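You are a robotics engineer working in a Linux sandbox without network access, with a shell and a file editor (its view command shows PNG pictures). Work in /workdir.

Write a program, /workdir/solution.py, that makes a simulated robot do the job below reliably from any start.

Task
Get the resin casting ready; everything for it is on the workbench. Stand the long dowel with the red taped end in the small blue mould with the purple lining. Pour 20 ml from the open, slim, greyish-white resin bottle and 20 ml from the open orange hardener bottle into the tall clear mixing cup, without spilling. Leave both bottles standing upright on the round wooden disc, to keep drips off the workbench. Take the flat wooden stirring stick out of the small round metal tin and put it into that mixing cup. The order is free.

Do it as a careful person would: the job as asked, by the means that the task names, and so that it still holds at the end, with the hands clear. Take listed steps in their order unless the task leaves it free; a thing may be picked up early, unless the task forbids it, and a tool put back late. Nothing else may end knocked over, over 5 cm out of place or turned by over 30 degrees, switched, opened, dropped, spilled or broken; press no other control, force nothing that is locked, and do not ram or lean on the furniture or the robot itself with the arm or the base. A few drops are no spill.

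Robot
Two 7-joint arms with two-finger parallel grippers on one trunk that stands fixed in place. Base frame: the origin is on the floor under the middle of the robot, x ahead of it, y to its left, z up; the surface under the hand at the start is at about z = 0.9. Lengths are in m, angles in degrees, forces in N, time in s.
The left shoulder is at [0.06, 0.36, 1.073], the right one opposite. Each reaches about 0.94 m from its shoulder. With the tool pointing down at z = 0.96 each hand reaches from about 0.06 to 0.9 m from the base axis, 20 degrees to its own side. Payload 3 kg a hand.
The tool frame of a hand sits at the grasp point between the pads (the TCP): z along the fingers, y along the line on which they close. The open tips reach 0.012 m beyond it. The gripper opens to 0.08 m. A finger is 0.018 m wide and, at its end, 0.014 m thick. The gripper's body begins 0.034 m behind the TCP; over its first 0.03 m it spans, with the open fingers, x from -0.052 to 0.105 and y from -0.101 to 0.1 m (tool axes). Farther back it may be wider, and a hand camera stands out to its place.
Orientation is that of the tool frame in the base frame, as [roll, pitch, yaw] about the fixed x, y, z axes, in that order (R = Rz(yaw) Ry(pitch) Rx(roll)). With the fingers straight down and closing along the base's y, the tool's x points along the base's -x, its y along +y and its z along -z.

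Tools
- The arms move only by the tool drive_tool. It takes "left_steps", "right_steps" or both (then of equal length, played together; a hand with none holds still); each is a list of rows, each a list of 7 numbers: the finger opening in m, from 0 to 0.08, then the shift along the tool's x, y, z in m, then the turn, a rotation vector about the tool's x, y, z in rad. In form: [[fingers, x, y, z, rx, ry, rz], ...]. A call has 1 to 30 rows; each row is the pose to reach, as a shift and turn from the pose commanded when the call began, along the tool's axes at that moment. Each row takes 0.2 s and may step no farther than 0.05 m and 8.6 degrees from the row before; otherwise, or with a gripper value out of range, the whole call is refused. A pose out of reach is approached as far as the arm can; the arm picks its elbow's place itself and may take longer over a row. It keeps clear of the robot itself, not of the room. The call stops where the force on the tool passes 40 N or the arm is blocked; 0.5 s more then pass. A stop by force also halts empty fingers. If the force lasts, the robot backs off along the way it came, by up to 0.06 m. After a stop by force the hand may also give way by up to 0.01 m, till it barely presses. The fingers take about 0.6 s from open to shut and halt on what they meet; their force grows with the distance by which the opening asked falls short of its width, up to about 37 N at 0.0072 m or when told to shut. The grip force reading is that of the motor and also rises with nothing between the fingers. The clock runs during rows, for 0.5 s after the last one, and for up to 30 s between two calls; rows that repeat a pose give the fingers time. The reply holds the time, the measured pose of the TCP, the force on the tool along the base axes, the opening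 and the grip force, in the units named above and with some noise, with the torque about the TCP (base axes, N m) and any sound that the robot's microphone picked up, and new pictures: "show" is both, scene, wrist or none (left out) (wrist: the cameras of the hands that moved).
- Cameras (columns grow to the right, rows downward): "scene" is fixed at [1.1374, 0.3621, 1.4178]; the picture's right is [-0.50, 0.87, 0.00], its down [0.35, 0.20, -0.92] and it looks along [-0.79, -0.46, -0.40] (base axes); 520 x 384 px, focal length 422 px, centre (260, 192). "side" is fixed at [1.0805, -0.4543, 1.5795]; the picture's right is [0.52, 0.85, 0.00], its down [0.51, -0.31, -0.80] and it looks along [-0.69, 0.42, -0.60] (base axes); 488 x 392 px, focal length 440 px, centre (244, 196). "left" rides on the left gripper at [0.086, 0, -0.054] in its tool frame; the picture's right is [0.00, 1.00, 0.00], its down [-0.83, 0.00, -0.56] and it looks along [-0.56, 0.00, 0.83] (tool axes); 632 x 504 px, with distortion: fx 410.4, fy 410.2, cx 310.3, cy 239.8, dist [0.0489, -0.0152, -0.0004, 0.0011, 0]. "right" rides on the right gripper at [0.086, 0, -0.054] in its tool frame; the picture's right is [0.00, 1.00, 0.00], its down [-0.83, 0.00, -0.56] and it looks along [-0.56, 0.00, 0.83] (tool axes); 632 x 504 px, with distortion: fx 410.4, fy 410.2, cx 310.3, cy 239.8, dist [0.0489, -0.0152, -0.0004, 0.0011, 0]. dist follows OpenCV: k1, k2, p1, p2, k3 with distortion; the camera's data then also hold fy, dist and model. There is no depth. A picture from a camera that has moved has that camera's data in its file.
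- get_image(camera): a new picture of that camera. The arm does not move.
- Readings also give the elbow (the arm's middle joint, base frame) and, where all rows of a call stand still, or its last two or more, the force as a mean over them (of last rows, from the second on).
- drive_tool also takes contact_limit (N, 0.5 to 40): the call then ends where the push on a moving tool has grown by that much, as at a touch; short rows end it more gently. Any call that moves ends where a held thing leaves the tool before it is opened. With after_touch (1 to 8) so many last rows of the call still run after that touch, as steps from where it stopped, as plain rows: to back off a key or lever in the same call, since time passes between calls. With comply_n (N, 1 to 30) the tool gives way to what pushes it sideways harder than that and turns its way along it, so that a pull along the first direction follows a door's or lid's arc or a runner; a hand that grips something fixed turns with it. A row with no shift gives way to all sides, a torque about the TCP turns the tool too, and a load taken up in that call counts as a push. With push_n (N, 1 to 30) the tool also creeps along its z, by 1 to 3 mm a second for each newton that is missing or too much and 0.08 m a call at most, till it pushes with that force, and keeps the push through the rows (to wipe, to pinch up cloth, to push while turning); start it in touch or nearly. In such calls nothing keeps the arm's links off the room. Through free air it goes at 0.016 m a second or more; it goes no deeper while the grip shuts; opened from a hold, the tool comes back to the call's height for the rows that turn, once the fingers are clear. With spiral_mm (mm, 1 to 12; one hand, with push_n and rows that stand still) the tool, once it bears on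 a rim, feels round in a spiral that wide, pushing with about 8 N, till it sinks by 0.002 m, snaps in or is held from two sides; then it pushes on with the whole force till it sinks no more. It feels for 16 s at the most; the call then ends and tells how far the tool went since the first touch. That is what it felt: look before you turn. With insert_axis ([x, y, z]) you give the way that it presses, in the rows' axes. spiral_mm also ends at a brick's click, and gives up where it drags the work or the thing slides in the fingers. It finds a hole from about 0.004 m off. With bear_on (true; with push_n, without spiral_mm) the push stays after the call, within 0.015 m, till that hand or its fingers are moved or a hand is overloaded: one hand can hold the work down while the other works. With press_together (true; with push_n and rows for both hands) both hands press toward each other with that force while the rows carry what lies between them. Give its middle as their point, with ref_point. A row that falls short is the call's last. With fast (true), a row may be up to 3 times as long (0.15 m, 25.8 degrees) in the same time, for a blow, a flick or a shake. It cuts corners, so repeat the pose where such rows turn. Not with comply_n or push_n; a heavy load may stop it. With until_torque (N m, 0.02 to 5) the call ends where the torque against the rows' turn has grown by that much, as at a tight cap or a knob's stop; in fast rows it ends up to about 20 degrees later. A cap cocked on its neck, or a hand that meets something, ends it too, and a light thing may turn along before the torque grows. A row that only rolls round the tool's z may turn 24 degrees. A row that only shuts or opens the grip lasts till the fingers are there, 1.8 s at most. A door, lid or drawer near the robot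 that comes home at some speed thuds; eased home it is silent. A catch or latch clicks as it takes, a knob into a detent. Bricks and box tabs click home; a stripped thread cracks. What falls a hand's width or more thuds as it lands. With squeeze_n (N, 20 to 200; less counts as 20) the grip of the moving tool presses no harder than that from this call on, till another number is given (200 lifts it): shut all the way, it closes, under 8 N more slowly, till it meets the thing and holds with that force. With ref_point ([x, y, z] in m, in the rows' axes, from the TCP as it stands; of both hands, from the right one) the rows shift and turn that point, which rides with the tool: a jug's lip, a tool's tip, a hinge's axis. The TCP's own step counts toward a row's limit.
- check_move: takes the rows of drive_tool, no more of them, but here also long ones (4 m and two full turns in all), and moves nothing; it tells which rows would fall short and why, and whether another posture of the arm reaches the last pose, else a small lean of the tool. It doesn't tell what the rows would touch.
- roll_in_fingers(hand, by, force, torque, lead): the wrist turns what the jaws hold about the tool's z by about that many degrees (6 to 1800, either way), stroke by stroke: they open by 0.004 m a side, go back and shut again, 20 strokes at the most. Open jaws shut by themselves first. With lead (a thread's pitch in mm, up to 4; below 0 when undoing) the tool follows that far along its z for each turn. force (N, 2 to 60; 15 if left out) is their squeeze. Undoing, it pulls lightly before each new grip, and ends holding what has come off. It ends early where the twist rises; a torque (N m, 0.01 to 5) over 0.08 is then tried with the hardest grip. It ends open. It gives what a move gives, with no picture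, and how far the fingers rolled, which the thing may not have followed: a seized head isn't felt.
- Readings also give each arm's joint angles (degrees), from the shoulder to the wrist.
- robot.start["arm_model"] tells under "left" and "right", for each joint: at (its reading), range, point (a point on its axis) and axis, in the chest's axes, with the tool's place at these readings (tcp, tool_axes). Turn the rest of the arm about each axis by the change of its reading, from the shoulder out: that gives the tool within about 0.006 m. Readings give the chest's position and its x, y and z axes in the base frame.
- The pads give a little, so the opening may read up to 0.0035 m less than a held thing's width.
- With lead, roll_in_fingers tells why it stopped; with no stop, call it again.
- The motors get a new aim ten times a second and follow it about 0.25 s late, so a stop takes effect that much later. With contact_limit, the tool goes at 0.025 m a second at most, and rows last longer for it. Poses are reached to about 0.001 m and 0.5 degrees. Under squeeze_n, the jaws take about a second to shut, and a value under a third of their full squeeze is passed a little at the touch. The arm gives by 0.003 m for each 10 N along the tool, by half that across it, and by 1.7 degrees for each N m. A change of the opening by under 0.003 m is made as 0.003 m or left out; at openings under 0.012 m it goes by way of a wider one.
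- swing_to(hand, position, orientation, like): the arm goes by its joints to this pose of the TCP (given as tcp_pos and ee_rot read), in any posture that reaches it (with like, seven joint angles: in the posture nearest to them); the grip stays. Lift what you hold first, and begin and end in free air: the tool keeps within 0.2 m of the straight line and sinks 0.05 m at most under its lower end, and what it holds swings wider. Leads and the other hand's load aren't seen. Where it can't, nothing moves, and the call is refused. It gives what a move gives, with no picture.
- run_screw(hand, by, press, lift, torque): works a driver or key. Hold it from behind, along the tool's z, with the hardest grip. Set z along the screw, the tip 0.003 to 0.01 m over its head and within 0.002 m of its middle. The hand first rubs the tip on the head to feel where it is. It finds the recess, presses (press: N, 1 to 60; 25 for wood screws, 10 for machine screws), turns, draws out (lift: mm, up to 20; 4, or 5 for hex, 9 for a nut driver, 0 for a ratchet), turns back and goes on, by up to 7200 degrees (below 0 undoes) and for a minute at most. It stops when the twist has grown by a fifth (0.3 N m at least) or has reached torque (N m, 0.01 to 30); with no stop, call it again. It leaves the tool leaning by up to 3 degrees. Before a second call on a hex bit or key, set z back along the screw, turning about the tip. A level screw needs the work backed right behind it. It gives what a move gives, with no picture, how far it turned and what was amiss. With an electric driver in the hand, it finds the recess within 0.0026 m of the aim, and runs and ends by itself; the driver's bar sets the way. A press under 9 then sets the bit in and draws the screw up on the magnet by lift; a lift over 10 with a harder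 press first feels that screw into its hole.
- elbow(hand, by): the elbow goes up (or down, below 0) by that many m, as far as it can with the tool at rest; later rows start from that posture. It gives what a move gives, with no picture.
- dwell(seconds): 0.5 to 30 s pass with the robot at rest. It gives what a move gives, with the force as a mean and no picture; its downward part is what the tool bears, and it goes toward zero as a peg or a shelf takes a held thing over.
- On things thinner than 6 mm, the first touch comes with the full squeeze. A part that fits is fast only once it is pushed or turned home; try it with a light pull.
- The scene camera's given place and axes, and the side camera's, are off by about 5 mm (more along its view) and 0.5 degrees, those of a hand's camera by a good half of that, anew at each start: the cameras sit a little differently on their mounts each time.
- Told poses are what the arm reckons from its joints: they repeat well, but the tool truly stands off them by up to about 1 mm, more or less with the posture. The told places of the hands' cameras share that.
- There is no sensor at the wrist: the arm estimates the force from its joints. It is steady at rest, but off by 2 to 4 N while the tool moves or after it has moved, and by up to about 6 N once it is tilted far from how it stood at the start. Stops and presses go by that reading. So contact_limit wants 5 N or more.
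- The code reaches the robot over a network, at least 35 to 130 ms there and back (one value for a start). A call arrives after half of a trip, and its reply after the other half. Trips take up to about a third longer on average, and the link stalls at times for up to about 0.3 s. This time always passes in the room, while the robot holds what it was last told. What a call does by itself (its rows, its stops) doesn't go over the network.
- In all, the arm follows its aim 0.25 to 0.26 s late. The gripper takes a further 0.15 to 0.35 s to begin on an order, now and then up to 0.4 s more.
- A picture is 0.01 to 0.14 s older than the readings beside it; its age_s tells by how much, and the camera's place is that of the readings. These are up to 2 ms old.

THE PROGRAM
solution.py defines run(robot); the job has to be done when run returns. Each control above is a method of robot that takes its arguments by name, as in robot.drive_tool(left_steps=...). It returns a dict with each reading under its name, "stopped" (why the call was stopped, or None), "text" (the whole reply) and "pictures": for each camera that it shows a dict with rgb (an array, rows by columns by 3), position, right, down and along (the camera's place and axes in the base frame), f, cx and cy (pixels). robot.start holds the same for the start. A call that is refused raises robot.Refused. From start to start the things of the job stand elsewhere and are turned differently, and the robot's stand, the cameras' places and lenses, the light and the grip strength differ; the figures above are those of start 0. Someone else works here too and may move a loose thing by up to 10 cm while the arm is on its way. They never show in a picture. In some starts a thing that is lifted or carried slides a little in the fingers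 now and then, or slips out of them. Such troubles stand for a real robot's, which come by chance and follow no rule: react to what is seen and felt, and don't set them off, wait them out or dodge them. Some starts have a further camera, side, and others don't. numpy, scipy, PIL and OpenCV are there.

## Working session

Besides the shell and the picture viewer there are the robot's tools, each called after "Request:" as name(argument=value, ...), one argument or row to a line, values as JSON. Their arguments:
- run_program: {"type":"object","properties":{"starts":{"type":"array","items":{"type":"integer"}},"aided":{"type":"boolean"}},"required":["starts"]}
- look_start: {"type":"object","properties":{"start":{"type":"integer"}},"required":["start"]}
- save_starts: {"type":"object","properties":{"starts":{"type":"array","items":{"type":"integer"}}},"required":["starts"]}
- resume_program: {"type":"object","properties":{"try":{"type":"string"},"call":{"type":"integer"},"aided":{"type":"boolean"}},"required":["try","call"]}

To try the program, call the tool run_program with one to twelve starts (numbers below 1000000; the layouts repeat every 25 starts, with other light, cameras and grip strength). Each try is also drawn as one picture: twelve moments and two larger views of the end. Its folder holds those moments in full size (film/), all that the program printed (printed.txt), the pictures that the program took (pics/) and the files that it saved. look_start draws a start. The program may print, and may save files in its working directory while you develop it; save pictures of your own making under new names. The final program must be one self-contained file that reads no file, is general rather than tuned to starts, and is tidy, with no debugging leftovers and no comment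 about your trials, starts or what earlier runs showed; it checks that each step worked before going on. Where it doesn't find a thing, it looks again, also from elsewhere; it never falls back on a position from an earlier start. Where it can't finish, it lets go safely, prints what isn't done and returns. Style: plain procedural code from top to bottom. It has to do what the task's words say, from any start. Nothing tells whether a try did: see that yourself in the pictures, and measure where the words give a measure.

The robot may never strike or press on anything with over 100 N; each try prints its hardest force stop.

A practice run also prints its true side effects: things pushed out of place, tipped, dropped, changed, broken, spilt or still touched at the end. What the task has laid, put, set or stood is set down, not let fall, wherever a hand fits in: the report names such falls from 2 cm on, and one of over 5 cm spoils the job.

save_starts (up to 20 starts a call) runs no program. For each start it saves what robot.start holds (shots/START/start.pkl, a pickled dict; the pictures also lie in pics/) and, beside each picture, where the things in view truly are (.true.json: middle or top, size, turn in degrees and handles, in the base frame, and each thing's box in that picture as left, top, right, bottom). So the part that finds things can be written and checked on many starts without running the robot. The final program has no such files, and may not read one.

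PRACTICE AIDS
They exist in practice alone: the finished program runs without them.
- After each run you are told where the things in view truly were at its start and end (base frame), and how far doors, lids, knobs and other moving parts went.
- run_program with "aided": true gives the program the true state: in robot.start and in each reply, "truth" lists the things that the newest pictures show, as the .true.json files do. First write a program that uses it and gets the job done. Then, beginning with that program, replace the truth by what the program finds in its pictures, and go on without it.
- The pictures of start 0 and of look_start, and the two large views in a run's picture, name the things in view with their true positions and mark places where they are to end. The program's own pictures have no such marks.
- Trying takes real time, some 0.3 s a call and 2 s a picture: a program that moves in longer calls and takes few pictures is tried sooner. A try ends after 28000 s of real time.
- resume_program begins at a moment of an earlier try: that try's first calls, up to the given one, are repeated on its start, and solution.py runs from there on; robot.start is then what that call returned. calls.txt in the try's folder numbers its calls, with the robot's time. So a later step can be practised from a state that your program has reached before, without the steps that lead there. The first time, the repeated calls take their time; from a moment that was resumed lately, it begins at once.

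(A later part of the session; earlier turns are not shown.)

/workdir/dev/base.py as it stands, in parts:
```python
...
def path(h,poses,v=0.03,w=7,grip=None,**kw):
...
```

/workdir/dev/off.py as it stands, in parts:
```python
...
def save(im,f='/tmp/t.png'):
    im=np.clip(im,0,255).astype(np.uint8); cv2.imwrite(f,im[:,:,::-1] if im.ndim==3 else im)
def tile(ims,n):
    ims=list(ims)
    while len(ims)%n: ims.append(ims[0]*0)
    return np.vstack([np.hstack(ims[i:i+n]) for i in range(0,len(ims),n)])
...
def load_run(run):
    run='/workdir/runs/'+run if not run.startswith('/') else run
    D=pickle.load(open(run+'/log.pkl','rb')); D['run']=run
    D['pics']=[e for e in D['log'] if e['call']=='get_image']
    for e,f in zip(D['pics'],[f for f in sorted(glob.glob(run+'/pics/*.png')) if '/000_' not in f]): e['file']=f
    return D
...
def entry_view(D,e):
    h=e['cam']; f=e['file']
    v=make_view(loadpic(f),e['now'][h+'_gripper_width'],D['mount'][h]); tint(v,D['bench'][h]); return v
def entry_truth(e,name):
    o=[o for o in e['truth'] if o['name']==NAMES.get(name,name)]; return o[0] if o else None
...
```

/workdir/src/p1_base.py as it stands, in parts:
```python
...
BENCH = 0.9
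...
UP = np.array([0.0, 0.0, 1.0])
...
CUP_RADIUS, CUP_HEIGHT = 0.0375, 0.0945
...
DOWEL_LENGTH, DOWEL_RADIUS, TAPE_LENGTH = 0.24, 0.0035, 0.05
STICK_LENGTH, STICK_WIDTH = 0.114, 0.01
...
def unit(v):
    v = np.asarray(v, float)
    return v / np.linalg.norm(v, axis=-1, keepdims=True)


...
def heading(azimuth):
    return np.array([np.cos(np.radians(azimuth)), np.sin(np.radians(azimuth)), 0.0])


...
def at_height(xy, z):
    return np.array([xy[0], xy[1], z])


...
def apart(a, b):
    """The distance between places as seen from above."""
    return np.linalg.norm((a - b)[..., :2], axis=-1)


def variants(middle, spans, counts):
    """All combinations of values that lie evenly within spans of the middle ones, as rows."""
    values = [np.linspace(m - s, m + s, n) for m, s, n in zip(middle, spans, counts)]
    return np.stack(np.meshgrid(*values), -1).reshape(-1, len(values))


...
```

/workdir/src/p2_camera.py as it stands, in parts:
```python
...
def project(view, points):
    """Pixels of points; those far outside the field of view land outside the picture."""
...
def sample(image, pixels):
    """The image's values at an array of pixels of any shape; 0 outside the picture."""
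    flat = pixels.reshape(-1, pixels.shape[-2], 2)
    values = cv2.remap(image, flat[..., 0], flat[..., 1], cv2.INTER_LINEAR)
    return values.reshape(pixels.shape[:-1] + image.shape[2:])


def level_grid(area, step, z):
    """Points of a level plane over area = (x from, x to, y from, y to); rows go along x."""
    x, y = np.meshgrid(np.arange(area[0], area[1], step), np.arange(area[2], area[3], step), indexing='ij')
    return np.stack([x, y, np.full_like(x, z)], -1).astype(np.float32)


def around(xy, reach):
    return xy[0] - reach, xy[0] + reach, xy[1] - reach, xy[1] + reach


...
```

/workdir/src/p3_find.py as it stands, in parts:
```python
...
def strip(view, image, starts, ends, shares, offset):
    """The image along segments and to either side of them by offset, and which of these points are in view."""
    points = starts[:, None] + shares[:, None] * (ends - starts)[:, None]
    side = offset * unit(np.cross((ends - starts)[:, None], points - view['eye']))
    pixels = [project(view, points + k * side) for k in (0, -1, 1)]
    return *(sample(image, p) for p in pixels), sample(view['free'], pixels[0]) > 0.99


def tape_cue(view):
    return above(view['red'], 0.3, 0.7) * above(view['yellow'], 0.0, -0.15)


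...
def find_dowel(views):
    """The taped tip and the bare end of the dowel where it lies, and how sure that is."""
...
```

View /tmp/t.png

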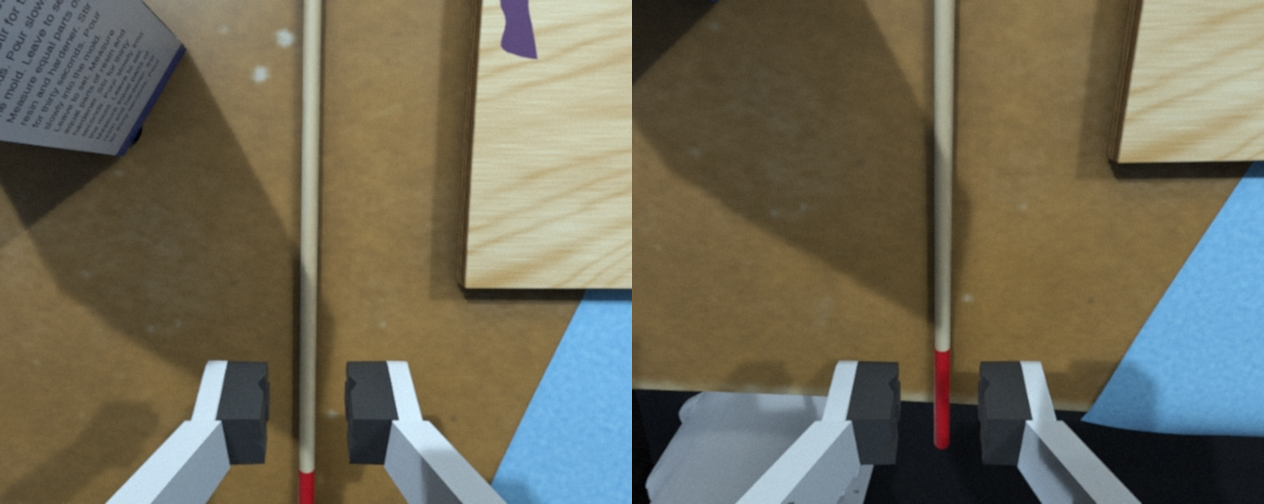

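```bash
cd /workdir; cat >> dev/off.py <<'E'
def surveys(D):
    """list of (entries) of each survey"""
    S=[e for e in D['pics'] if e['tag']=='survey']; n=20 if int(os.path.basename(D['run'])[:3])>=12 else 16
    return [S[i:i+n] for i in range(0,len(S)-n+1,n)]
def truth_in(es,name):
    for e in es:
        o=entry_truth(e,name)
        if o: return o
def crop(v,p,r,size=200):
    c=project(v,np.array([p]))[0]; k=v['K'][0,0]*r/np.linalg.norm(p-v['eye'])
    if not (0<c[0]<632 and 0<c[1]<504): return None
    M=np.array([[size/2/k,0,size/2-c[0]*size/2/k],[0,size/2/k,size/2-c[1]*size/2/k]])
    return cv2.warpAffine(v['rgb'],M,(size,size),flags=cv2.INTER_CUBIC)
E
python3 - <<'E'
exec(open('dev/off.py').read())
rows=[]
for s in (27,28,36):
    D=load_run(f'012_start{s}'); es=surveys(D)[-1]; V=[entry_view(D,e) for e in es]
    for name,r in (('dowel',0.14),('stick',0.075)):
        o=truth_in(es,name); print(s,name,o['centre'],o['tilt'],o['yaw'],o['foot_top_z'])
        ims=[c for v in V if (c:=crop(v,np.array(o['centre']),r,180)) is not None][:9]
        rows+=ims+[np.zeros((180,180,3))]*(9-len(ims))
save(tile(rows,9))
E
```

```text
27 dowel [0.34, 0.02, 1.01] 48 31.0 [0.919, 1.102]
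27 stick [0.584, -0.132, 0.955] 91 180.0 [0.903, 1.008]
28 dowel [0.463, 0.055, 1.011] 50 179.0 [0.917, 1.105]
28 stick [0.735, -0.136, 0.961] 90 -44.0 [0.904, 1.018]
36 dowel [0.444, 0.008, 1.011] 50 135.0 [0.917, 1.105]
36 stick [0.654, -0.179, 0.955] 91 103.0 [0.903, 1.007]
```

View /tmp/t.png

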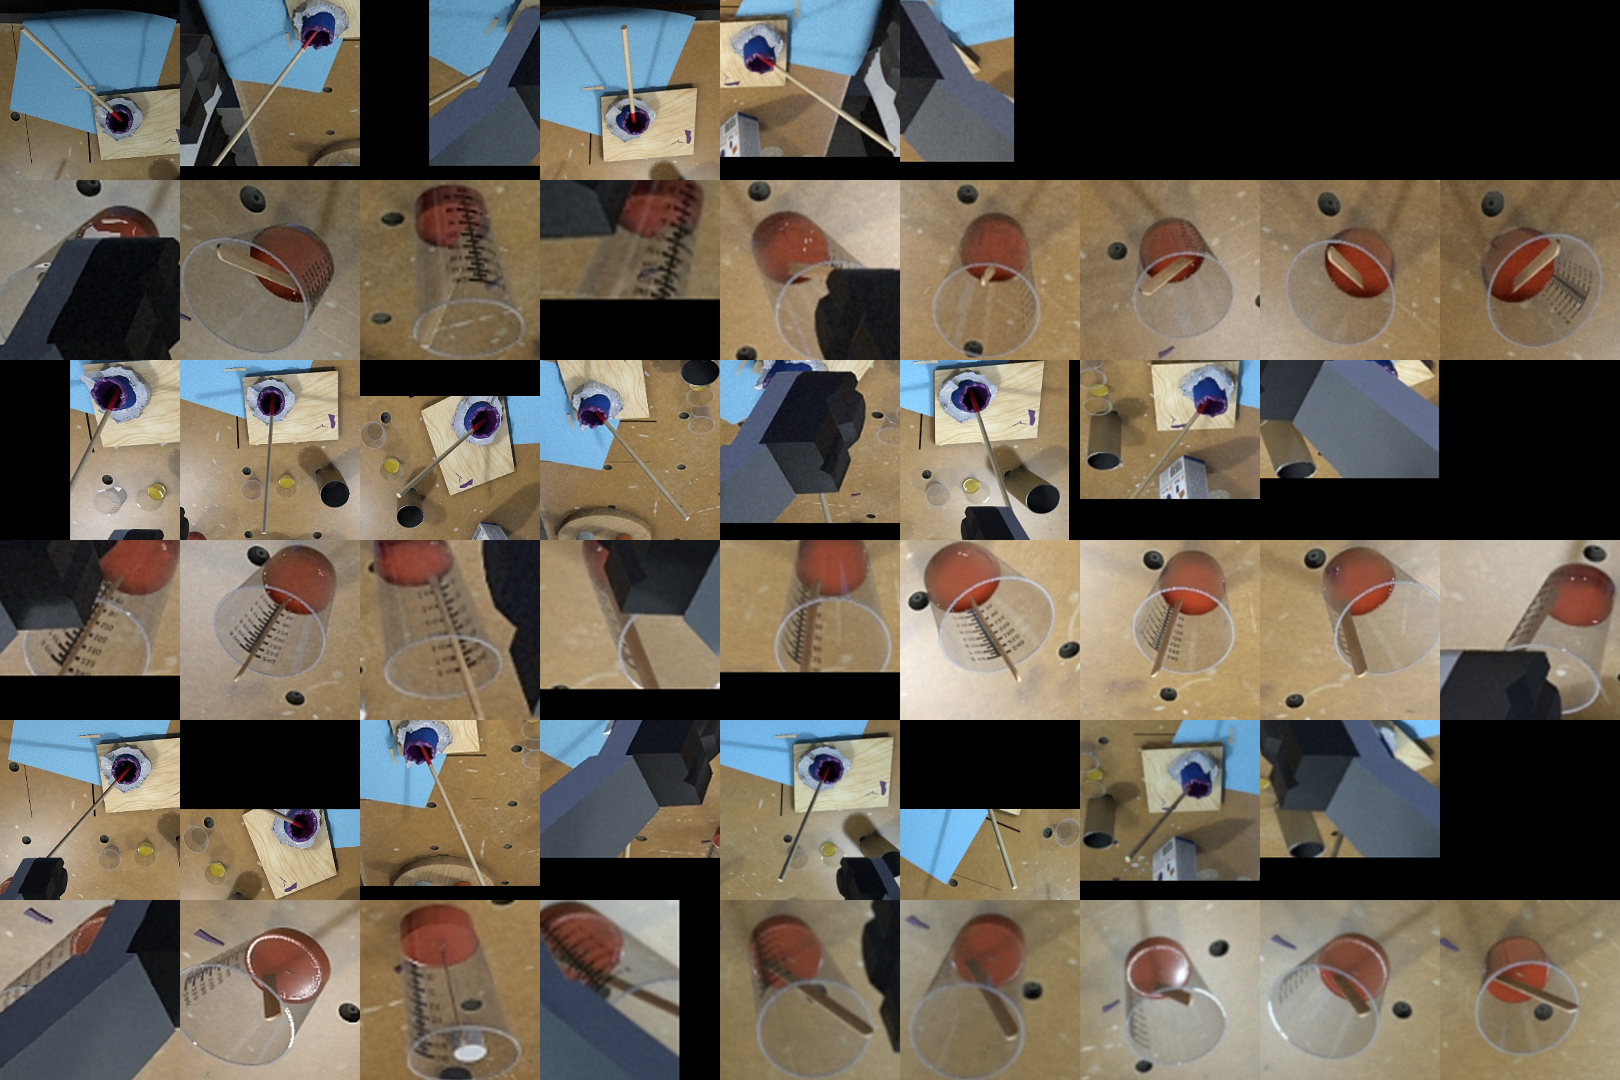

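```bash
cd /workdir; cat > /tmp/d.py <<'E'
exec(open('dev/off.py').read())
def ridge(view, starts, ends, shares, offset):
    mid, left, right, seen = strip(view, view['log'], starts, ends, shares, offset)
    return np.tanh(np.sqrt(np.maximum(((mid - left) * (mid - right)).sum(-1), 0)) / 0.3) * seen, seen
def dowel_fit(views, tips, ends, least=1.5):
    taped = TAPE_LENGTH / DOWEL_LENGTH
    tape, tape_seen, wood, wood_seen = np.zeros((4, len(tips)))
    for view in views:
        red = tape_cue(view)
        mid, left, right, seen = strip(view, red, tips, ends, np.linspace(0.005, taped - 0.005, 10), 0.008)
        beyond = strip(view, red, tips, ends, np.array([-0.02, -0.01, taped + 0.01, taped + 0.02]), 0.008)[0]
        tape += ((mid - np.maximum(left, right) - 0.5 * beyond.mean(-1, keepdims=True)) * seen).mean(-1)
        tape_seen += seen.mean(-1)
        line, seen = ridge(view, tips, ends, np.linspace(taped + 0.02, 0.99, 24), 0.0055)
        wood += line.mean(-1)
        wood_seen += seen.mean(-1)
    return tape / np.maximum(tape_seen, least), wood / np.maximum(wood_seen, least)
def find_standing_dowel(views, mould):
    best = np.array([180.0, 30.0, 0.0, 0.0])
    for spans, counts in (((180, 20, 0, 0), (241, 21, 1, 1)), ((4, 4, 0.006, 0.006), (9, 9, 5, 5))):
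        tries = variants(best, spans, counts)
        azimuth, lean = np.radians(tries[:, :2]).T
        ways = np.stack([np.cos(azimuth) * np.sin(lean), np.sin(azimuth) * np.sin(lean), np.cos(lean)], -1)
        tips = mould + np.c_[tries[:, 2:], np.full(len(tries), 0.033)] - 0.018 * ways
        tape,score = dowel_fit(views, tips, tips + DOWEL_LENGTH * ways)
        k = np.argmax(score)
        best = tries[k]
    return tips[k], tips[k] + DOWEL_LENGTH * ways[k], float(score[k]),tape[k]
def find_in_cup(views, cup):
    best = np.array([180.0, 0.0, 0.0])
    for spans, counts in (((180, 0.024, 0.024), (73, 7, 7)), ((5, 0.006, 0.006), (11, 5, 5))):
        tries = variants(best, spans, counts)
        feet = cup + np.c_[tries[:, 1:], np.full(len(tries), 0.003)]
        rests = cup + np.array([heading(a) for a in tries[:, 0]]) * (CUP_RADIUS - 0.004) + CUP_HEIGHT * UP
        tops = feet + STICK_LENGTH * unit(rests - feet)
        lines, seens = zip(*[ridge(view, feet, tops, np.linspace(0.72, 0.97, 10), 0.0075) for view in views])
        score = np.sum(lines, (0, 2)) / np.maximum(np.sum(seens, (0, 2)), 20) * (apart(feet, cup) < 0.028)
        k = np.argmax(score); best = tries[k]
    return feet[k], tops[k], float(score[k])
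def cerr(o,a,b): return ((0.5*(a+b)-o['centre'])*1000).round(0)
if __name__=='__main__':
  for s in (26,27,28,30,31,32,36):
    D=load_run(f'012_start{s}'); S=surveys(D)
    for k in (2,3,len(S)-1):
        es=S[k]; V=[entry_view(D,e) for e in es]
        m=at_height(truth_in(es,'mould')['centre'],BENCH); c=at_height(truth_in(es,'cup')['centre'],BENCH)
        t=time.time(); a,b,sc,tp=find_standing_dowel(V,m); t1=time.time(); f,g,s2=find_in_cup(V,c); t2=time.time(); u,w,s3=find_dowel(V)
        print(s,k,'standing',round(sc,2),round(tp,2),cerr(truth_in(es,'dowel'),a,b),'cup',round(s2,2),cerr(truth_in(es,'stick'),f,g),'lying',round(s3,2),'' if u is None else cerr(truth_in(es,'dowel'),u,w),round(t1-t,1),round(t2-t1,1),round(time.time()-t2,1))
E
python3 /tmp/d.py
```

```text
26 2 standing 0.37 -0.15 [  12. -189.  127.] cup 0.66 [ -28. -307.    0.] lying 0.73 [-1.  0.  1.] 2.1 0.3 2.4
26 3 standing 0.37 -0.28 [  15. -147.  123.] cup 0.69 [-13.  13.   2.] lying 0.72 [-1.  0.  1.] 2.3 0.3 3.0
26 4 standing 0.87 0.06 [ 4. -0. -2.] cup 0.71 [-11.  12.   1.] lying 0.0  2.4 0.3 2.2
27 2 standing 0.36 -0.11 [  84. -414.  127.] cup 0.58 [  -5. -321.    3.] lying 0.86 [ 1. -0.  1.] 1.9 0.3 2.5
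27 3 standing 0.41 -0.15 [  52. -425.  126.] cup 0.7 [-7.  7. -1.] lying 0.85 [ 1. -1.  1.] 2.1 0.3 2.7
27 8 standing 0.93 0.32 [ 3. -0. -1.] cup 0.68 [-3.  9. -3.] lying 0.13 [  54.  462. -106.] 2.2 0.4 2.2
28 2 standing 0.37 -0.14 [ -92. -281.  129.] cup 0.54 [ 129. -315.    1.] lying 0.81 [ 1. -1.  1.] 1.6 0.2 1.9
28 3 standing 0.37 -0.17 [-125. -256.  130.] cup 0.76 [-15.   4.  -8.] lying 0.79 [ 1. -1.  1.] 2.2 0.3 2.8
28 9 standing 0.8 0.42 [-1. -2. -1.] cup 0.82 [-16.   3.  -9.] lying 0.11 [  15.   46. -108.] 2.2 0.3 2.0
30 2 standing 0.33 -0.13 [  19. -179.  130.] cup 0.72 [ -30. -259.    3.] lying 0.73 [-1. -0.  1.] 2.2 0.4 2.5
30 3 standing 0.35 -0.16 [  30. -137.  120.] cup 0.75 [-11.  18.  -1.] lying 0.72 [-1.  1.  1.] 1.8 0.3 2.0
30 8 standing 0.86 0.28 [ 2.  0. -1.] cup 0.73 [-25.   4.   5.] lying 0.0  2.2 0.4 2.1
31 2 standing 0.35 -0.18 [  10. -190.  128.] cup 0.58 [  -7. -326.    2.] lying 0.75 [-2.  0.  1.] 2.1 0.4 2.7
31 3 standing 0.37 -0.13 [  11. -190.  127.] cup 0.68 [-4. 11. -2.] lying 0.73 [-2.  1.  1.] 2.0 0.3 2.1
31 4 standing 0.87 0.02 [ 3. -0. -1.] cup 0.68 [-6.  9. -2.] lying 0.09 [  30. -828. -108.] 2.2 0.3 2.9
32 2 standing 0.36 -0.15 [  20. -180.  130.] cup 0.45 [ 115. -272.   -0.] lying 0.69 [-0. -0.  1.] 2.2 0.3 1.9
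32 3 standing 0.37 -0.26 [  20. -174.  131.] cup 0.68 [ -7. -10.  -3.] lying 0.67 [-0. -1.  1.] 1.9 0.3 1.8
32 8 standing 0.87 0.3 [ 2. -1.  0.] cup 0.59 [ 1. 13. -3.] lying 0.06 [   8. -705. -107.] 1.9 0.3 1.9
36 2 standing 0.33 -0.09 [  63. -123.  117.] cup 0.42 [  56. -367.    5.] lying 0.85 [ 0. -1.  1.] 2.0 0.3 2.6
36 3 standing 0.34 -0.16 [  54. -161.  130.] cup 0.75 [ 3. -2. -4.] lying 0.86 [-0. -2.  1.] 2.1 0.3 2.7
36 8 standing 0.88 0.31 [-2.  1. -1.] cup 0.73 [ 0. -3. -5.] lying 0.12 [ -51.  475. -107.] 1.9 0.3 1.7
```

```bash
cd /workdir; cat > /tmp/e.py <<'E'
exec(open('/tmp/d.py').read().split("if __name__")[0])
def band(view, feet, tops, shares, offset):
    mid, left, right, seen = strip(view, view['log'], feet, tops, shares, offset)
    a, b = (np.median(mid - beside, 1) for beside in (left, right))
    seen = seen.all(1)
    return np.tanh(np.sqrt(np.maximum((a * b).sum(-1), 0)) / 0.4) * seen, seen
def find_in_cup(views, cup, shares, off):
    best = np.array([180.0, 0.0, 0.0])
    for spans, counts in (((180, 0.024, 0.024), (91, 9, 9)), ((4, 0.005, 0.005), (9, 5, 5))):
        tries = variants(best, spans, counts)
        feet = cup + np.c_[tries[:, 1:], np.full(len(tries), 0.003)]
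        rests = cup + np.array([heading(a) for a in tries[:, 0]]) * (CUP_RADIUS - 0.004) + CUP_HEIGHT * UP
        tops = feet + STICK_LENGTH * unit(rests - feet)
        lines, seens = zip(*[band(view, feet, tops, shares, off) for view in views])
        score = np.sum(lines, 0) / np.maximum(np.sum(seens, 0), 3) * (apart(feet, cup) < 0.028)
        k = np.argmax(score); best = tries[k]
    return feet[k], tops[k], float(score[k])
for s in (26,27,28,30,31,32,36):
    D=load_run(f'012_start{s}'); S=surveys(D)
    for k in (0,2,3):
        es=S[k]; V=[entry_view(D,e) for e in es]
        c=at_height(truth_in(es,'cup')['centre'],BENCH); out=[]
        for sh,off in ((np.linspace(.75,.97,11),.0075),(np.linspace(.25,.97,21),.0075),(np.linspace(.6,.97,15),.0065)):
            f,g,s2=find_in_cup(V,c,sh,off); out+=[round(s2,2),cerr(truth_in(es,'stick'),f,g) if k==3 else '']
        print(s,k,*out)
E
python3 /tmp/e.py
```

```text
26 0 0.38  0.6  0.4 
26 2 0.58  0.57  0.54 
26 3 0.73 [-6. 15. -1.] 0.59 [-0.  1. -4.] 0.65 [ -8. -14.  -1.]
27 0 0.41  0.57  0.38 
27 2 0.54  0.5  0.52 
27 3 0.76 [ 2.  7. -4.] 0.62 [-12.  -6.   0.] 0.78 [-5.  8. -1.]
28 0 0.44  0.77  0.44 
28 2 0.49  0.75  0.51 
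28 3 0.84 [-17.   2.  -9.] 0.81 [-3. -3. -4.] 0.75 [-12.   1.  -7.]
30 0 0.46  0.78  0.5 
30 2 0.71  0.73  0.67 
30 3 0.71 [-12.  19.  -1.] 0.75 [29. 25.  4.] 0.64 [-14.  20.   0.]
31 0 0.33  0.6  0.25 
31 2 0.57  0.61  0.39 
31 3 0.71 [ 5.  3. -6.] 0.76 [ 5.  2. -6.] 0.73 [ 6.  2. -7.]
32 0 0.33  0.43  0.3 
32 2 0.49  0.37  0.37 
32 3 0.64 [-12.  -6.  -0.] 0.62 [ 3. -3. -5.] 0.7 [-11.  -1.  -1.]
36 0 0.4  0.58  0.35 
36 2 0.45  0.62  0.38 
36 3 0.72 [ 3.  3. -3.] 0.82 [ 0. -3. -5.] 0.71 [ 0. -3. -5.]
```

```bash
cd /workdir; cat > /tmp/e.py <<'E'
exec(open('/workdir/dev/off.py').read())
rows=[]
for s in (26,27,28,30,31,32,36):
    D=load_run(f'012_start{s}'); S=surveys(D)
    for k in (2,3):
        es=S[k]; V=[entry_view(D,e) for e in es]
        c=at_height(truth_in(es,'cup')['centre'],BENCH); out=[]; ims=[]
        grid=level_grid(around(c,0.02),0.001,BENCH+0.016); inside=apart(grid,c)<0.019
        for v in V:
            p=project(v,grid)
            if sample(v['free'],p)[inside].min()<0.99: continue
            red,yel,li=(sample(v[n],p) for n in ('red','yellow','light'))
            wood=(np.abs(red-0.05)<0.2)&(yel>-0.25)&(li>-1.2)
            wood=cv2.morphologyEx(wood.astype(np.uint8),cv2.MORPH_OPEN,np.ones((4,4)))>0
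            liquid=red>0.35
            out.append((wood[inside].mean(),liquid[inside].mean()))
            ims.append(np.vstack([sample(v['rgb'],p)[:40,:40],np.dstack([wood*inside*255]*3)[:40,:40]]))
        print(s,k,' '.join(f'{a*100:.0f}/{b*100:.0f}' for a,b in out))
        rows+=(ims+[np.zeros((80,40,3))]*14)[:14]
save(cv2.resize(tile(rows,28).astype(np.uint8),None,fx=1.4,fy=1.4))
E
python3 /tmp/e.py
```

```text
26 2 0/96 0/97 1/94 0/79 0/98 0/92 0/94 0/95 2/77 0/100
26 3 6/91 8/84 23/68 18/64 11/81 6/89 17/72 15/75 15/65 5/89
27 2 1/51 0/90 1/81 3/47 0/95 13/83 0/94 0/100
27 3 13/32 3/82 6/74 22/27 22/71 34/59 11/75 2/94
28 2 0/94 0/99 0/100 0/91 0/83 0/82 0/39 0/99 0/100
28 3 0/94 0/98 0/100 0/89 0/81 1/80 5/39 2/95 0/97
30 2 0/98 0/100 0/99 0/87 0/100 0/100 0/100
30 3 20/75 9/85 6/89 4/80 20/78 8/86 8/86
31 2 0/100 2/72 0/99 0/98 4/76 9/86 0/72 0/100 0/100
31 3 10/87 24/48 15/78 6/90 24/53 17/77 13/55 10/85 7/89
32 2 0/100 0/69 0/70 0/82 0/100 0/100 0/99 0/76 0/67 0/83 0/100
32 3 3/95 9/61 11/59 12/71 5/91 1/96 0/94 11/61 5/56 7/72 1/95
36 2 0/89 4/52 2/47 2/53 55/0 21/20 19/70 49/4 37/15 29/11
36 3 11/13 0/78 18/62 7/77 18/6 19/13 29/49 37/7 32/12 28/17
```

View /tmp/t.png

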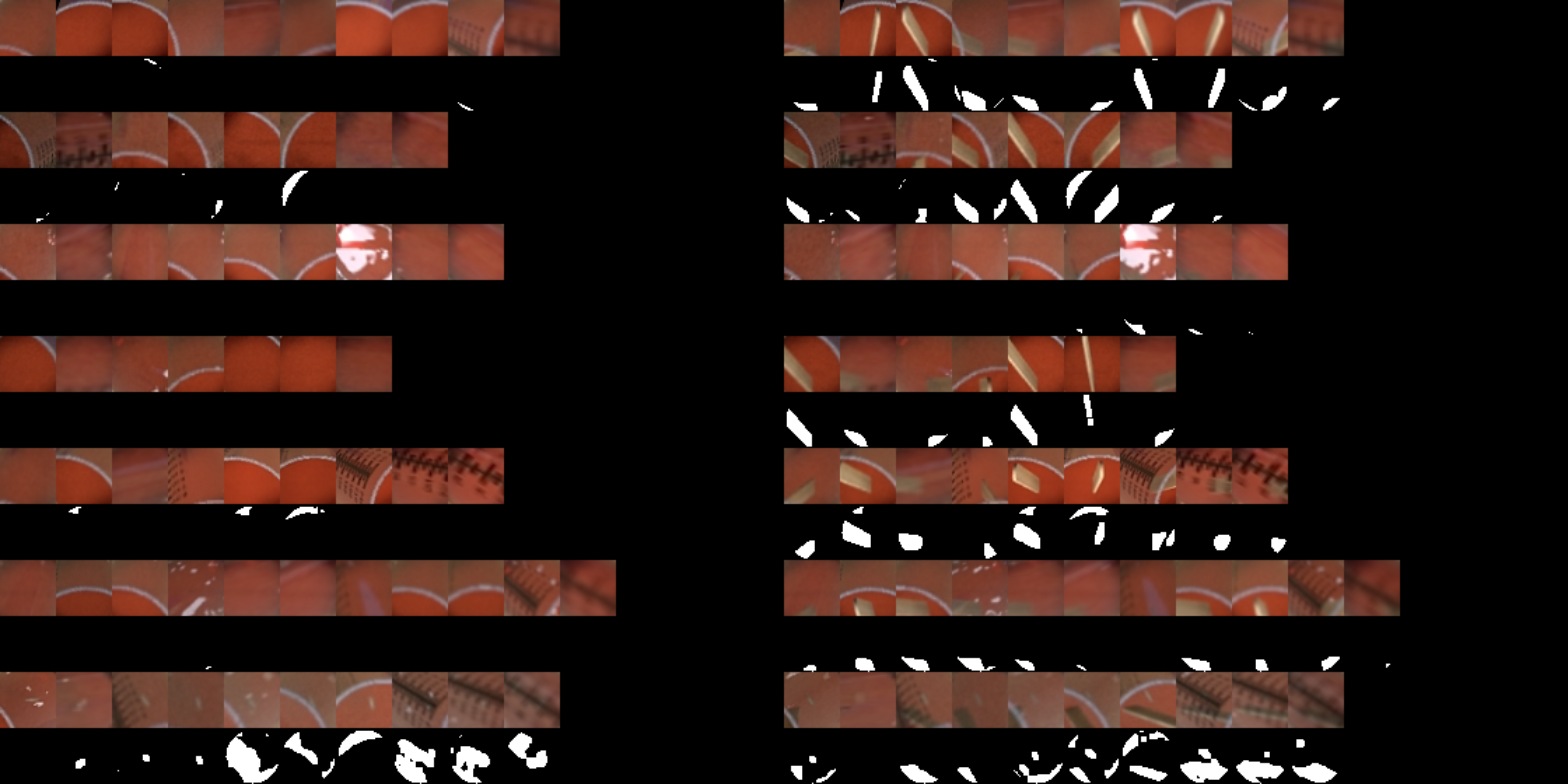

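```bash
cd /workdir; ls; wc -l src/*; cat dev/build.sh; cat dev/hooks.py; cat dev/ed.py
```

```text
crops.py
dev
lay.py
mont.py
pics
runs
shots
solution.py
src
src_old1
start0
  126 src/p1_base.py
  140 src/p2_camera.py
  293 src/p3_find.py
  136 src/p4_plan.py
  240 src/p5_move.py
  358 src/p6_pour.py
  286 src/p7_rods.py
   60 src/p8_job.py
 1639 total
#!/bin/bash
# usage: build.sh final | build.sh dev [extra files]
cd /workdir
if [ "$1" = final ]; then cat src/p*.py | sed '/^ *#DEV/,/^ *#END/d' > solution.py
else shift; cat src/p*.py dev/hooks.py "$@" > solution.py; fi
python3 -c "import ast;ast.parse(open('solution.py').read())" && wc -l solution.py

import pickle, time, traceback
np.set_printoptions(precision=4, suppress=True, linewidth=200)
NAMES = {'cup': 'mixing cup', 'disc': 'round table top', 'tin': 'stick tin', 'mould': 'silicone mould', 'resin': 'resin bottle',
         'hardener': 'hardener bottle', 'dowel': 'taped dowel', 'stick': 'stirring stick'}
SPY = []
class Spy:
    def __init__(self, robot):
        self.robot = robot; self.start = robot.start; self.Refused = robot.Refused; self.T = {}; self.log = []; self.n = 0; self.now = robot.start; self.tag = ''; self.grip = None
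        SPY.append(self); self.f = open('dev.txt', 'w'); self.t0 = time.time()
        self.take('start', {}, robot.start)
    def take(self, name, kw, r):
        if 'clock' in r and 'left_tcp_pos' in r: self.now = r
        t = r.get('truth') or []
        if isinstance(t, dict): t = t['things']
        for o in t:
            old = self.T.get(o['name'])
            if old and 'centre' in o and name == 'get_image' and np.linalg.norm(np.subtract(old['centre'], o['centre'])) > 0.004 and not self.tag.startswith(tuple(k for k in ('resin', 'hardener', 'stick', 'dowel') if NAMES[k] == o['name'] and 'near' not in self.tag)):
                note(None, 'TRUTH', o['name'], old['centre'], '->', o['centre'], 'tilt', o.get('tilt'), 'tag', self.tag)
            self.T[o['name']] = o
        self.log.append(dict(n=self.n, call=name, cam=kw.get('camera'), tag=self.tag, truth=t if name in ('get_image', 'start') else [], grip=self.grip,
                             now={k: v for k, v in self.now.items() if k.startswith(('left', 'right', 'clock'))}, text=r.get('text') if r.get('stopped') else None))
    def __getattr__(self, name):
        def call(**kw):
            self.n += 1
            r = getattr(self.robot, name)(**kw); self.take(name, kw, r)
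            if r.get('stopped') and 'contact_limit' not in kw: note(None, 'STOPPED', r['stopped'][:150])
            for line in (r.get('text') or '').split('\n'):
                if 'sound' in line.lower() or 'heard' in line.lower(): note(None, 'SOUND', line[:150])
            return r
        return call
def note(job, *a):
    if SPY: s = SPY[-1]; print('[%d %.0fs]' % (s.n, s.now['clock']), *a, file=s.f, flush=True)
def dev_error(job, name, foot):
    o = job.robot.T.get(NAMES[name])
    return '' if o is None else ((foot - o['centre'])[:2] * 1000).round(1)
def dev_held(job, name, pose):
    o = job.robot.T.get(NAMES[name])
    return '' if o is None else ((carried(np.linalg.inv(pose), o['centre']) - [0, 0, 0.06]) * 1000).round(1)
def dev_rod(job, name, pose):
    o = job.robot.T.get(NAMES[name])
    if o is None: return ''
    c = (carried(np.linalg.inv(pose), o['centre']) - [0, 0, o['size'][0] / 2]) * 1000
    return f"{c.round(1)} elev {np.degrees(np.arcsin(pose[2, 2])):.0f}/{o['tilt']} az {bearing(pose[:3, 2]):.0f}/{o['yaw']}"
def dev_truth(job, name): return {k: v for k, v in job.robot.T.get(NAMES[name], {}).items() if k in ('centre', 'tilt', 'yaw', 'foot_top_z')}
def dev_tag(job, tag): job.robot.tag = tag
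_print = print
def dev_run(job):
    global print
    print = lambda *a, **k: (_print(*a, **k), 'file' in k or note(None, *a))
    try: work(job)
    except Exception: print(traceback.format_exc()[-700:])
    pickle.dump(dict(log=job.robot.log, mount=job.mount, bench=job.bench), open('log.pkl', 'wb'))
    print('clock', job.robot.now['clock'], 'calls', job.robot.n, 'real', round(time.time() - job.robot.t0), {k: round(float(v), 1) for k, v in job.poured.items()}, 'undone', [s[0][:25] for s in job.undone])
def sub(f,a,b,n=1):
    f='/workdir/src/'+[x for x in __import__('os').listdir('/workdir/src') if x.startswith(f)][0]
    s=open(f).read(); assert s.count(a)>=1,(f,a); open(f,'w').write(s.replace(a,b) if n==0 else s.replace(a,b,n))
def redef(f,name,text):
    """replace top-level def name by text"""
    import re
    f='/workdir/src/'+[x for x in __import__('os').listdir('/workdir/src') if x.startswith(f)][0]
    s=open(f).read(); m=re.search(r'^def '+name+r'\(.*?(?=^\S|\Z)',s[s.index('def '+name+'('):].replace('\n','\n',1),re.S|re.M)
    i=s.index('\ndef '+name+'(')+1; j=s.index('\n',i)+1
    m=re.search(r'^\S',s[j:],re.M); k=j+m.start() if m else len(s)
    text=text.strip('\n')
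    open(f,'w').write(s[:i]+(text+('\n\n\n' if m else '\n') if text else '')+s[k:])
```

```bash
cd /workdir; cat src/p1* src/p2*
```

```text
"""Get the resin casting ready.

Both hand cameras survey the workbench before each step, to find the things and to see what is done.
The right arm pours from each bottle, reading the amount off the level in the bottle, and stands it on the disc.
Then the stirring stick goes into the mixing cup and the dowel into the mould, with the free hand looking on.
Lengths are in m, angles in degrees and volumes in ml, unless a name or a comment says otherwise.
"""
from collections import Counter
from types import SimpleNamespace

import cv2
import numpy as np
from scipy import ndimage
from scipy.optimize import least_squares
from scipy.spatial import cKDTree
from scipy.spatial.transform import Rotation

BENCH = 0.9
WORK_AREA = (0.15, 0.95, -0.7, 0.7)
CELL = 0.005
HOVER, SURVEY_HEIGHT = 1.2, 1.28
CAMERA = np.array([0.086, 0.0, -0.054])
UP = np.array([0.0, 0.0, 1.0])
NOTHING = np.zeros((0, 3))
HANDS = ('left', 'right')

# Sizes of the things. An outline lists (radius, height) of a round thing from its foot to its top.
BOTTLE = np.array([(0.019, 0.0), (0.021, 0.003), (0.021, 0.096), (0.0115, 0.105), (0.0115, 0.1195)])
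CUP_RADIUS, CUP_HEIGHT = 0.0375, 0.0945
DISC_RADIUS, DISC_HEIGHT = 0.11, 0.018
TIN_RADIUS, TIN_HEIGHT = 0.027, 0.068
MOULD_RADIUS, MOULD_TOP = 0.024, 0.05
DOWEL_LENGTH, DOWEL_RADIUS, TAPE_LENGTH = 0.24, 0.0035, 0.05
STICK_LENGTH, STICK_WIDTH = 0.114, 0.01

# The least score at which a thing counts as found.
SURE = {'cup': 0.6, 'disc': 0.45, 'tin': 0.35, 'mould': 0.25, 'resin': 0.6, 'hardener': 0.55,
       'stick': 0.4, 'dowel': 0.3}

# Where the left hand takes its survey pictures, as (x, y, azimuth, pitch); the right hand mirrors it.
SURVEY = [(0.50, 0.45, 80, 90), (0.42, 0.52, 0, 110), (0.42, 0.32, 0, 110), (0.40, 0.10, 0, 110), (0.52, 0.05, 70, 90),
          (0.58, 0.05, 0, 90), (0.60, 0.25, 0, 90), (0.58, 0.45, 0, 90), (0.50, 0.45, -90, 90), (0.38, 0.63, -50, 90)]


# ---------------------------------------------------------------- geometry

def unit(v):
    v = np.asarray(v, float)
    return v / np.linalg.norm(v, axis=-1, keepdims=True)


def turn(axis, degrees):
    return cv2.Rodrigues(unit(axis) * np.radians(degrees))[0]


def rotvec(matrix):
    return Rotation.from_matrix(matrix).as_rotvec()


def heading(azimuth):
    return np.array([np.cos(np.radians(azimuth)), np.sin(np.radians(azimuth)), 0.0])


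def bearing(v):
    return np.degrees(np.arctan2(v[1], v[0]))


def at_height(xy, z):
    return np.array([xy[0], xy[1], z])


def aim(azimuth, pitch):
    """Tool axes with the fingers along azimuth, pitch below the level; under 90 the camera is underneath."""
    return turn(UP, azimuth) @ turn([0, 1, 0], pitch - 90) @ np.diag([-1.0, 1.0, -1.0])


def frame(position, axes):
    """A pose as a 4 x 4 matrix."""
    pose = np.eye(4)
    pose[:3, :3], pose[:3, 3] = axes, position
    return pose


def shifted(pose, by):
    return frame(pose[:3, 3] + by, pose[:3, :3])


def raised(pose, z):
    return frame(at_height(pose[:3, 3], z), pose[:3, :3])


def carried(pose, points):
    """Points given in a pose's own axes, in the axes in which that pose is given."""
    return np.asarray(points) @ pose[:3, :3].T + pose[:3, 3]


def gap(a, b):
    """The distance and the angle between two poses."""
    return np.linalg.norm(a[:3, 3] - b[:3, 3]), np.degrees(np.linalg.norm(rotvec(a[:3, :3].T @ b[:3, :3])))


def in_steps(path, length, angle):
    """The poses that lead from a path's first pose through the others, in steps of at most this length and angle."""
    poses = []
    for a, b in zip(path, path[1:]):
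        count = max(1, int(np.ceil(max(np.divide(gap(a, b), (length, angle))) - 1e-6)))
        shift, spin = b[:3, 3] - a[:3, 3], rotvec(a[:3, :3].T @ b[:3, :3])
        poses += [frame(a[:3, 3] + k * shift, a[:3, :3] @ cv2.Rodrigues(k * spin)[0]) for k in np.arange(1, count + 1) / count]
    return poses


def apart(a, b):
    """The distance between places as seen from above."""
    return np.linalg.norm((a - b)[..., :2], axis=-1)


def variants(middle, spans, counts):
    """All combinations of values that lie evenly within spans of the middle ones, as rows."""
    values = [np.linspace(m - s, m + s, n) for m, s, n in zip(middle, spans, counts)]
    return np.stack(np.meshgrid(*values), -1).reshape(-1, len(values))


def circle(centre, radius, count=72):
    a = np.linspace(0, 2 * np.pi, count, endpoint=False)
    return np.asarray(centre) + radius * np.stack([np.cos(a), np.sin(a), 0 * a], -1)


# ---------------------------------------------------------------- pictures

def make_view(picture, opening, mount):
    """A hand camera's picture with its log colours and a mask that leaves out the fingers."""
    rows, cols = np.indices(picture['rgb'].shape[:2])
    f, cx, cy = picture['f'], picture['cx'], picture['cy']
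    fingers = (rows > cy + 0.24 * f) & (np.abs(cols - cx) > f * (5 * opening - 0.08))
    view = {'rgb': picture['rgb'], 'free': (~fingers).astype(np.float32),
            'log': np.log(cv2.GaussianBlur(picture['rgb'].astype(np.float32), (0, 0), 0.7) + 6),
            'K': np.array([[f, 0, cx], [0, picture.get('fy', f), cy], [0, 0, 1]]),
            'dist': np.array(picture.get('dist', np.zeros(5)), float),
            'told': (np.array(picture['position']), np.stack([picture[k] for k in ('right', 'down', 'along')], -1))}
    view['eye'], view['axes'] = mounted(view, mount)
    return view


def mounted(view, mount):
    """The camera's place and axes, with the shift and turn by which it sits off its told place."""
    eye, axes = view['told']
    return eye + axes @ mount[:3], axes @ cv2.Rodrigues(mount[3:])[0]


def project(view, points):
    """Pixels of points; those far outside the field of view land outside the picture."""
    p = (np.asarray(points) - view['eye']) @ view['axes']
    z = np.maximum(p[..., 2], 1e-4)
    x, y = np.clip(p[..., 0] / z, -1.3, 1.3), np.clip(p[..., 1] / z, -1.3, 1.3)
    k1, k2, p1, p2, k3 = view['dist']
    r = x * x + y * y
    g = 1 + r * (k1 + r * (k2 + r * k3))
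    K = view['K']
    return np.stack([K[0, 2] + K[0, 0] * (x * g + 2 * p1 * x * y + p2 * (r + 2 * x * x)),
                     K[1, 2] + K[1, 1] * (y * g + p1 * (r + 2 * y * y) + 2 * p2 * x * y)], -1).astype(np.float32)


def hide(view, points):
    """Leave the part of a view that a thing with these points covers out of its mask."""
    cv2.fillConvexPoly(view['free'], cv2.convexHull(project(view, points).astype(np.int32)), 0)


def rays(view, pixels):
    """Directions, in the camera's axes, in which it sees these pixels."""
    xy = cv2.undistortPoints(np.asarray(pixels, float).reshape(-1, 1, 2), view['K'], view['dist'])[:, 0]
    return np.c_[xy, np.ones(len(xy))]


def on_plane(eye, directions, z):
    return eye + directions * ((z - eye[..., 2]) / directions[:, 2])[:, None]


def sample(image, pixels):
    """The image's values at an array of pixels of any shape; 0 outside the picture."""
    flat = pixels.reshape(-1, pixels.shape[-2], 2)
    values = cv2.remap(image, flat[..., 0], flat[..., 1], cv2.INTER_LINEAR)
    return values.reshape(pixels.shape[:-1] + image.shape[2:])


def level_grid(area, step, z):
    """Points of a level plane over area = (x from, x to, y from, y to); rows go along x."""
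    x, y = np.meshgrid(np.arange(area[0], area[1], step), np.arange(area[2], area[3], step), indexing='ij')
    return np.stack([x, y, np.full_like(x, z)], -1).astype(np.float32)


def around(xy, reach):
    return xy[0] - reach, xy[0] + reach, xy[1] - reach, xy[1] + reach


def bench_marks(view):
    """Stains and holes of the bench top: their places, descriptors and viewing rays."""
    grid = level_grid(WORK_AREA, 0.001, BENCH)
    pixels = project(view, grid)
    seen = cv2.erode((sample(view['free'], pixels) > 0.99).astype(np.uint8), np.ones((21, 21)))
    grey = view['log'].mean(-1)
    detail = sample(grey - cv2.GaussianBlur(grey, (0, 0), 12), pixels)
    points, descriptors = cv2.SIFT_create(600, contrastThreshold=0.03).detectAndCompute(
        np.clip(128 + 300 * detail, 0, 255).astype(np.uint8), seen)
    if len(points) < 2:
        return None
    places = np.array([(WORK_AREA[0] + 0.001 * k.pt[1], WORK_AREA[2] + 0.001 * k.pt[0], BENCH) for k in points])
    return places, descriptors, rays(view, project(view, places))


def calibrate(views):
    """Find how a hand camera sits on its mount, so that all its views agree about the bench top."""
    marks = [bench_marks(view) for view in views]
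    pairs = []
    for i, a in enumerate(marks):
        for j, b in enumerate(marks[:i]):
            if a is not None and b is not None:
                near = np.linalg.norm(a[0][:, None] - b[0][None], axis=-1) < 0.025
                pairs += [(i, j, a[2][m[0].queryIdx], b[2][m[0].trainIdx])
                          for m in cv2.BFMatcher().knnMatch(a[1], b[1], 1, mask=near.astype(np.uint8))
                          if m and m[0].distance < 200]
    if len(pairs) < 60:
        return np.zeros(6)
    first, second, rays_first, rays_second = (np.array(column) for column in zip(*pairs))
    spread = np.repeat([0.003, 0.005], 3)

    def misfit(x):
        eyes, axes = (np.array(column) for column in zip(*[mounted(view, x) for view in views]))
        a = on_plane(eyes[first], np.einsum('nij,nj->ni', axes[first], rays_first), BENCH)
        b = on_plane(eyes[second], np.einsum('nij,nj->ni', axes[second], rays_second), BENCH)
        return np.r_[(a - b)[:, :2].ravel(), 0.0005 * x / spread]

    x = np.zeros(6)
    for scale in (0.003, 0.0007):
        x = least_squares(misfit, x, loss='cauchy', f_scale=scale, x_scale=spread).x
    #DEV
    r = np.linalg.norm(misfit(x)[:-6].reshape(-1, 2), axis=1); note(None, 'calib', len(r), (r < 0.001).sum(), np.median(r).round(5), (x * 1000).round(1))
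    #END
    return x


def bench_colour(views):
    """The bench top's median log colour in these views of one camera."""
    grid = level_grid((0.28, 0.9, -0.5, 0.5), 0.01, BENCH)
    values = []
    for view in views:
        pixels = project(view, grid)
        values.append(sample(view['log'], pixels)[sample(view['free'], pixels) > 0.99])
    return np.median(np.vstack(values), 0)


def tint(view, bench):
    """Add brightness, red over green and green over blue, all reckoned from the bench top's."""
    colour = view['log'] - bench
    view['light'] = colour.mean(-1)
    view['red'] = colour[..., 0] - colour[..., 1]
    view['yellow'] = colour[..., 1] - colour[..., 2]


def above(value, low, high):
    """Rises from 0 at low to 1 at high."""
    return np.clip((value - low) / (high - low), 0, 1)


def blur(image, sigma):
    return cv2.GaussianBlur(image, (0, 0), sigma)
```

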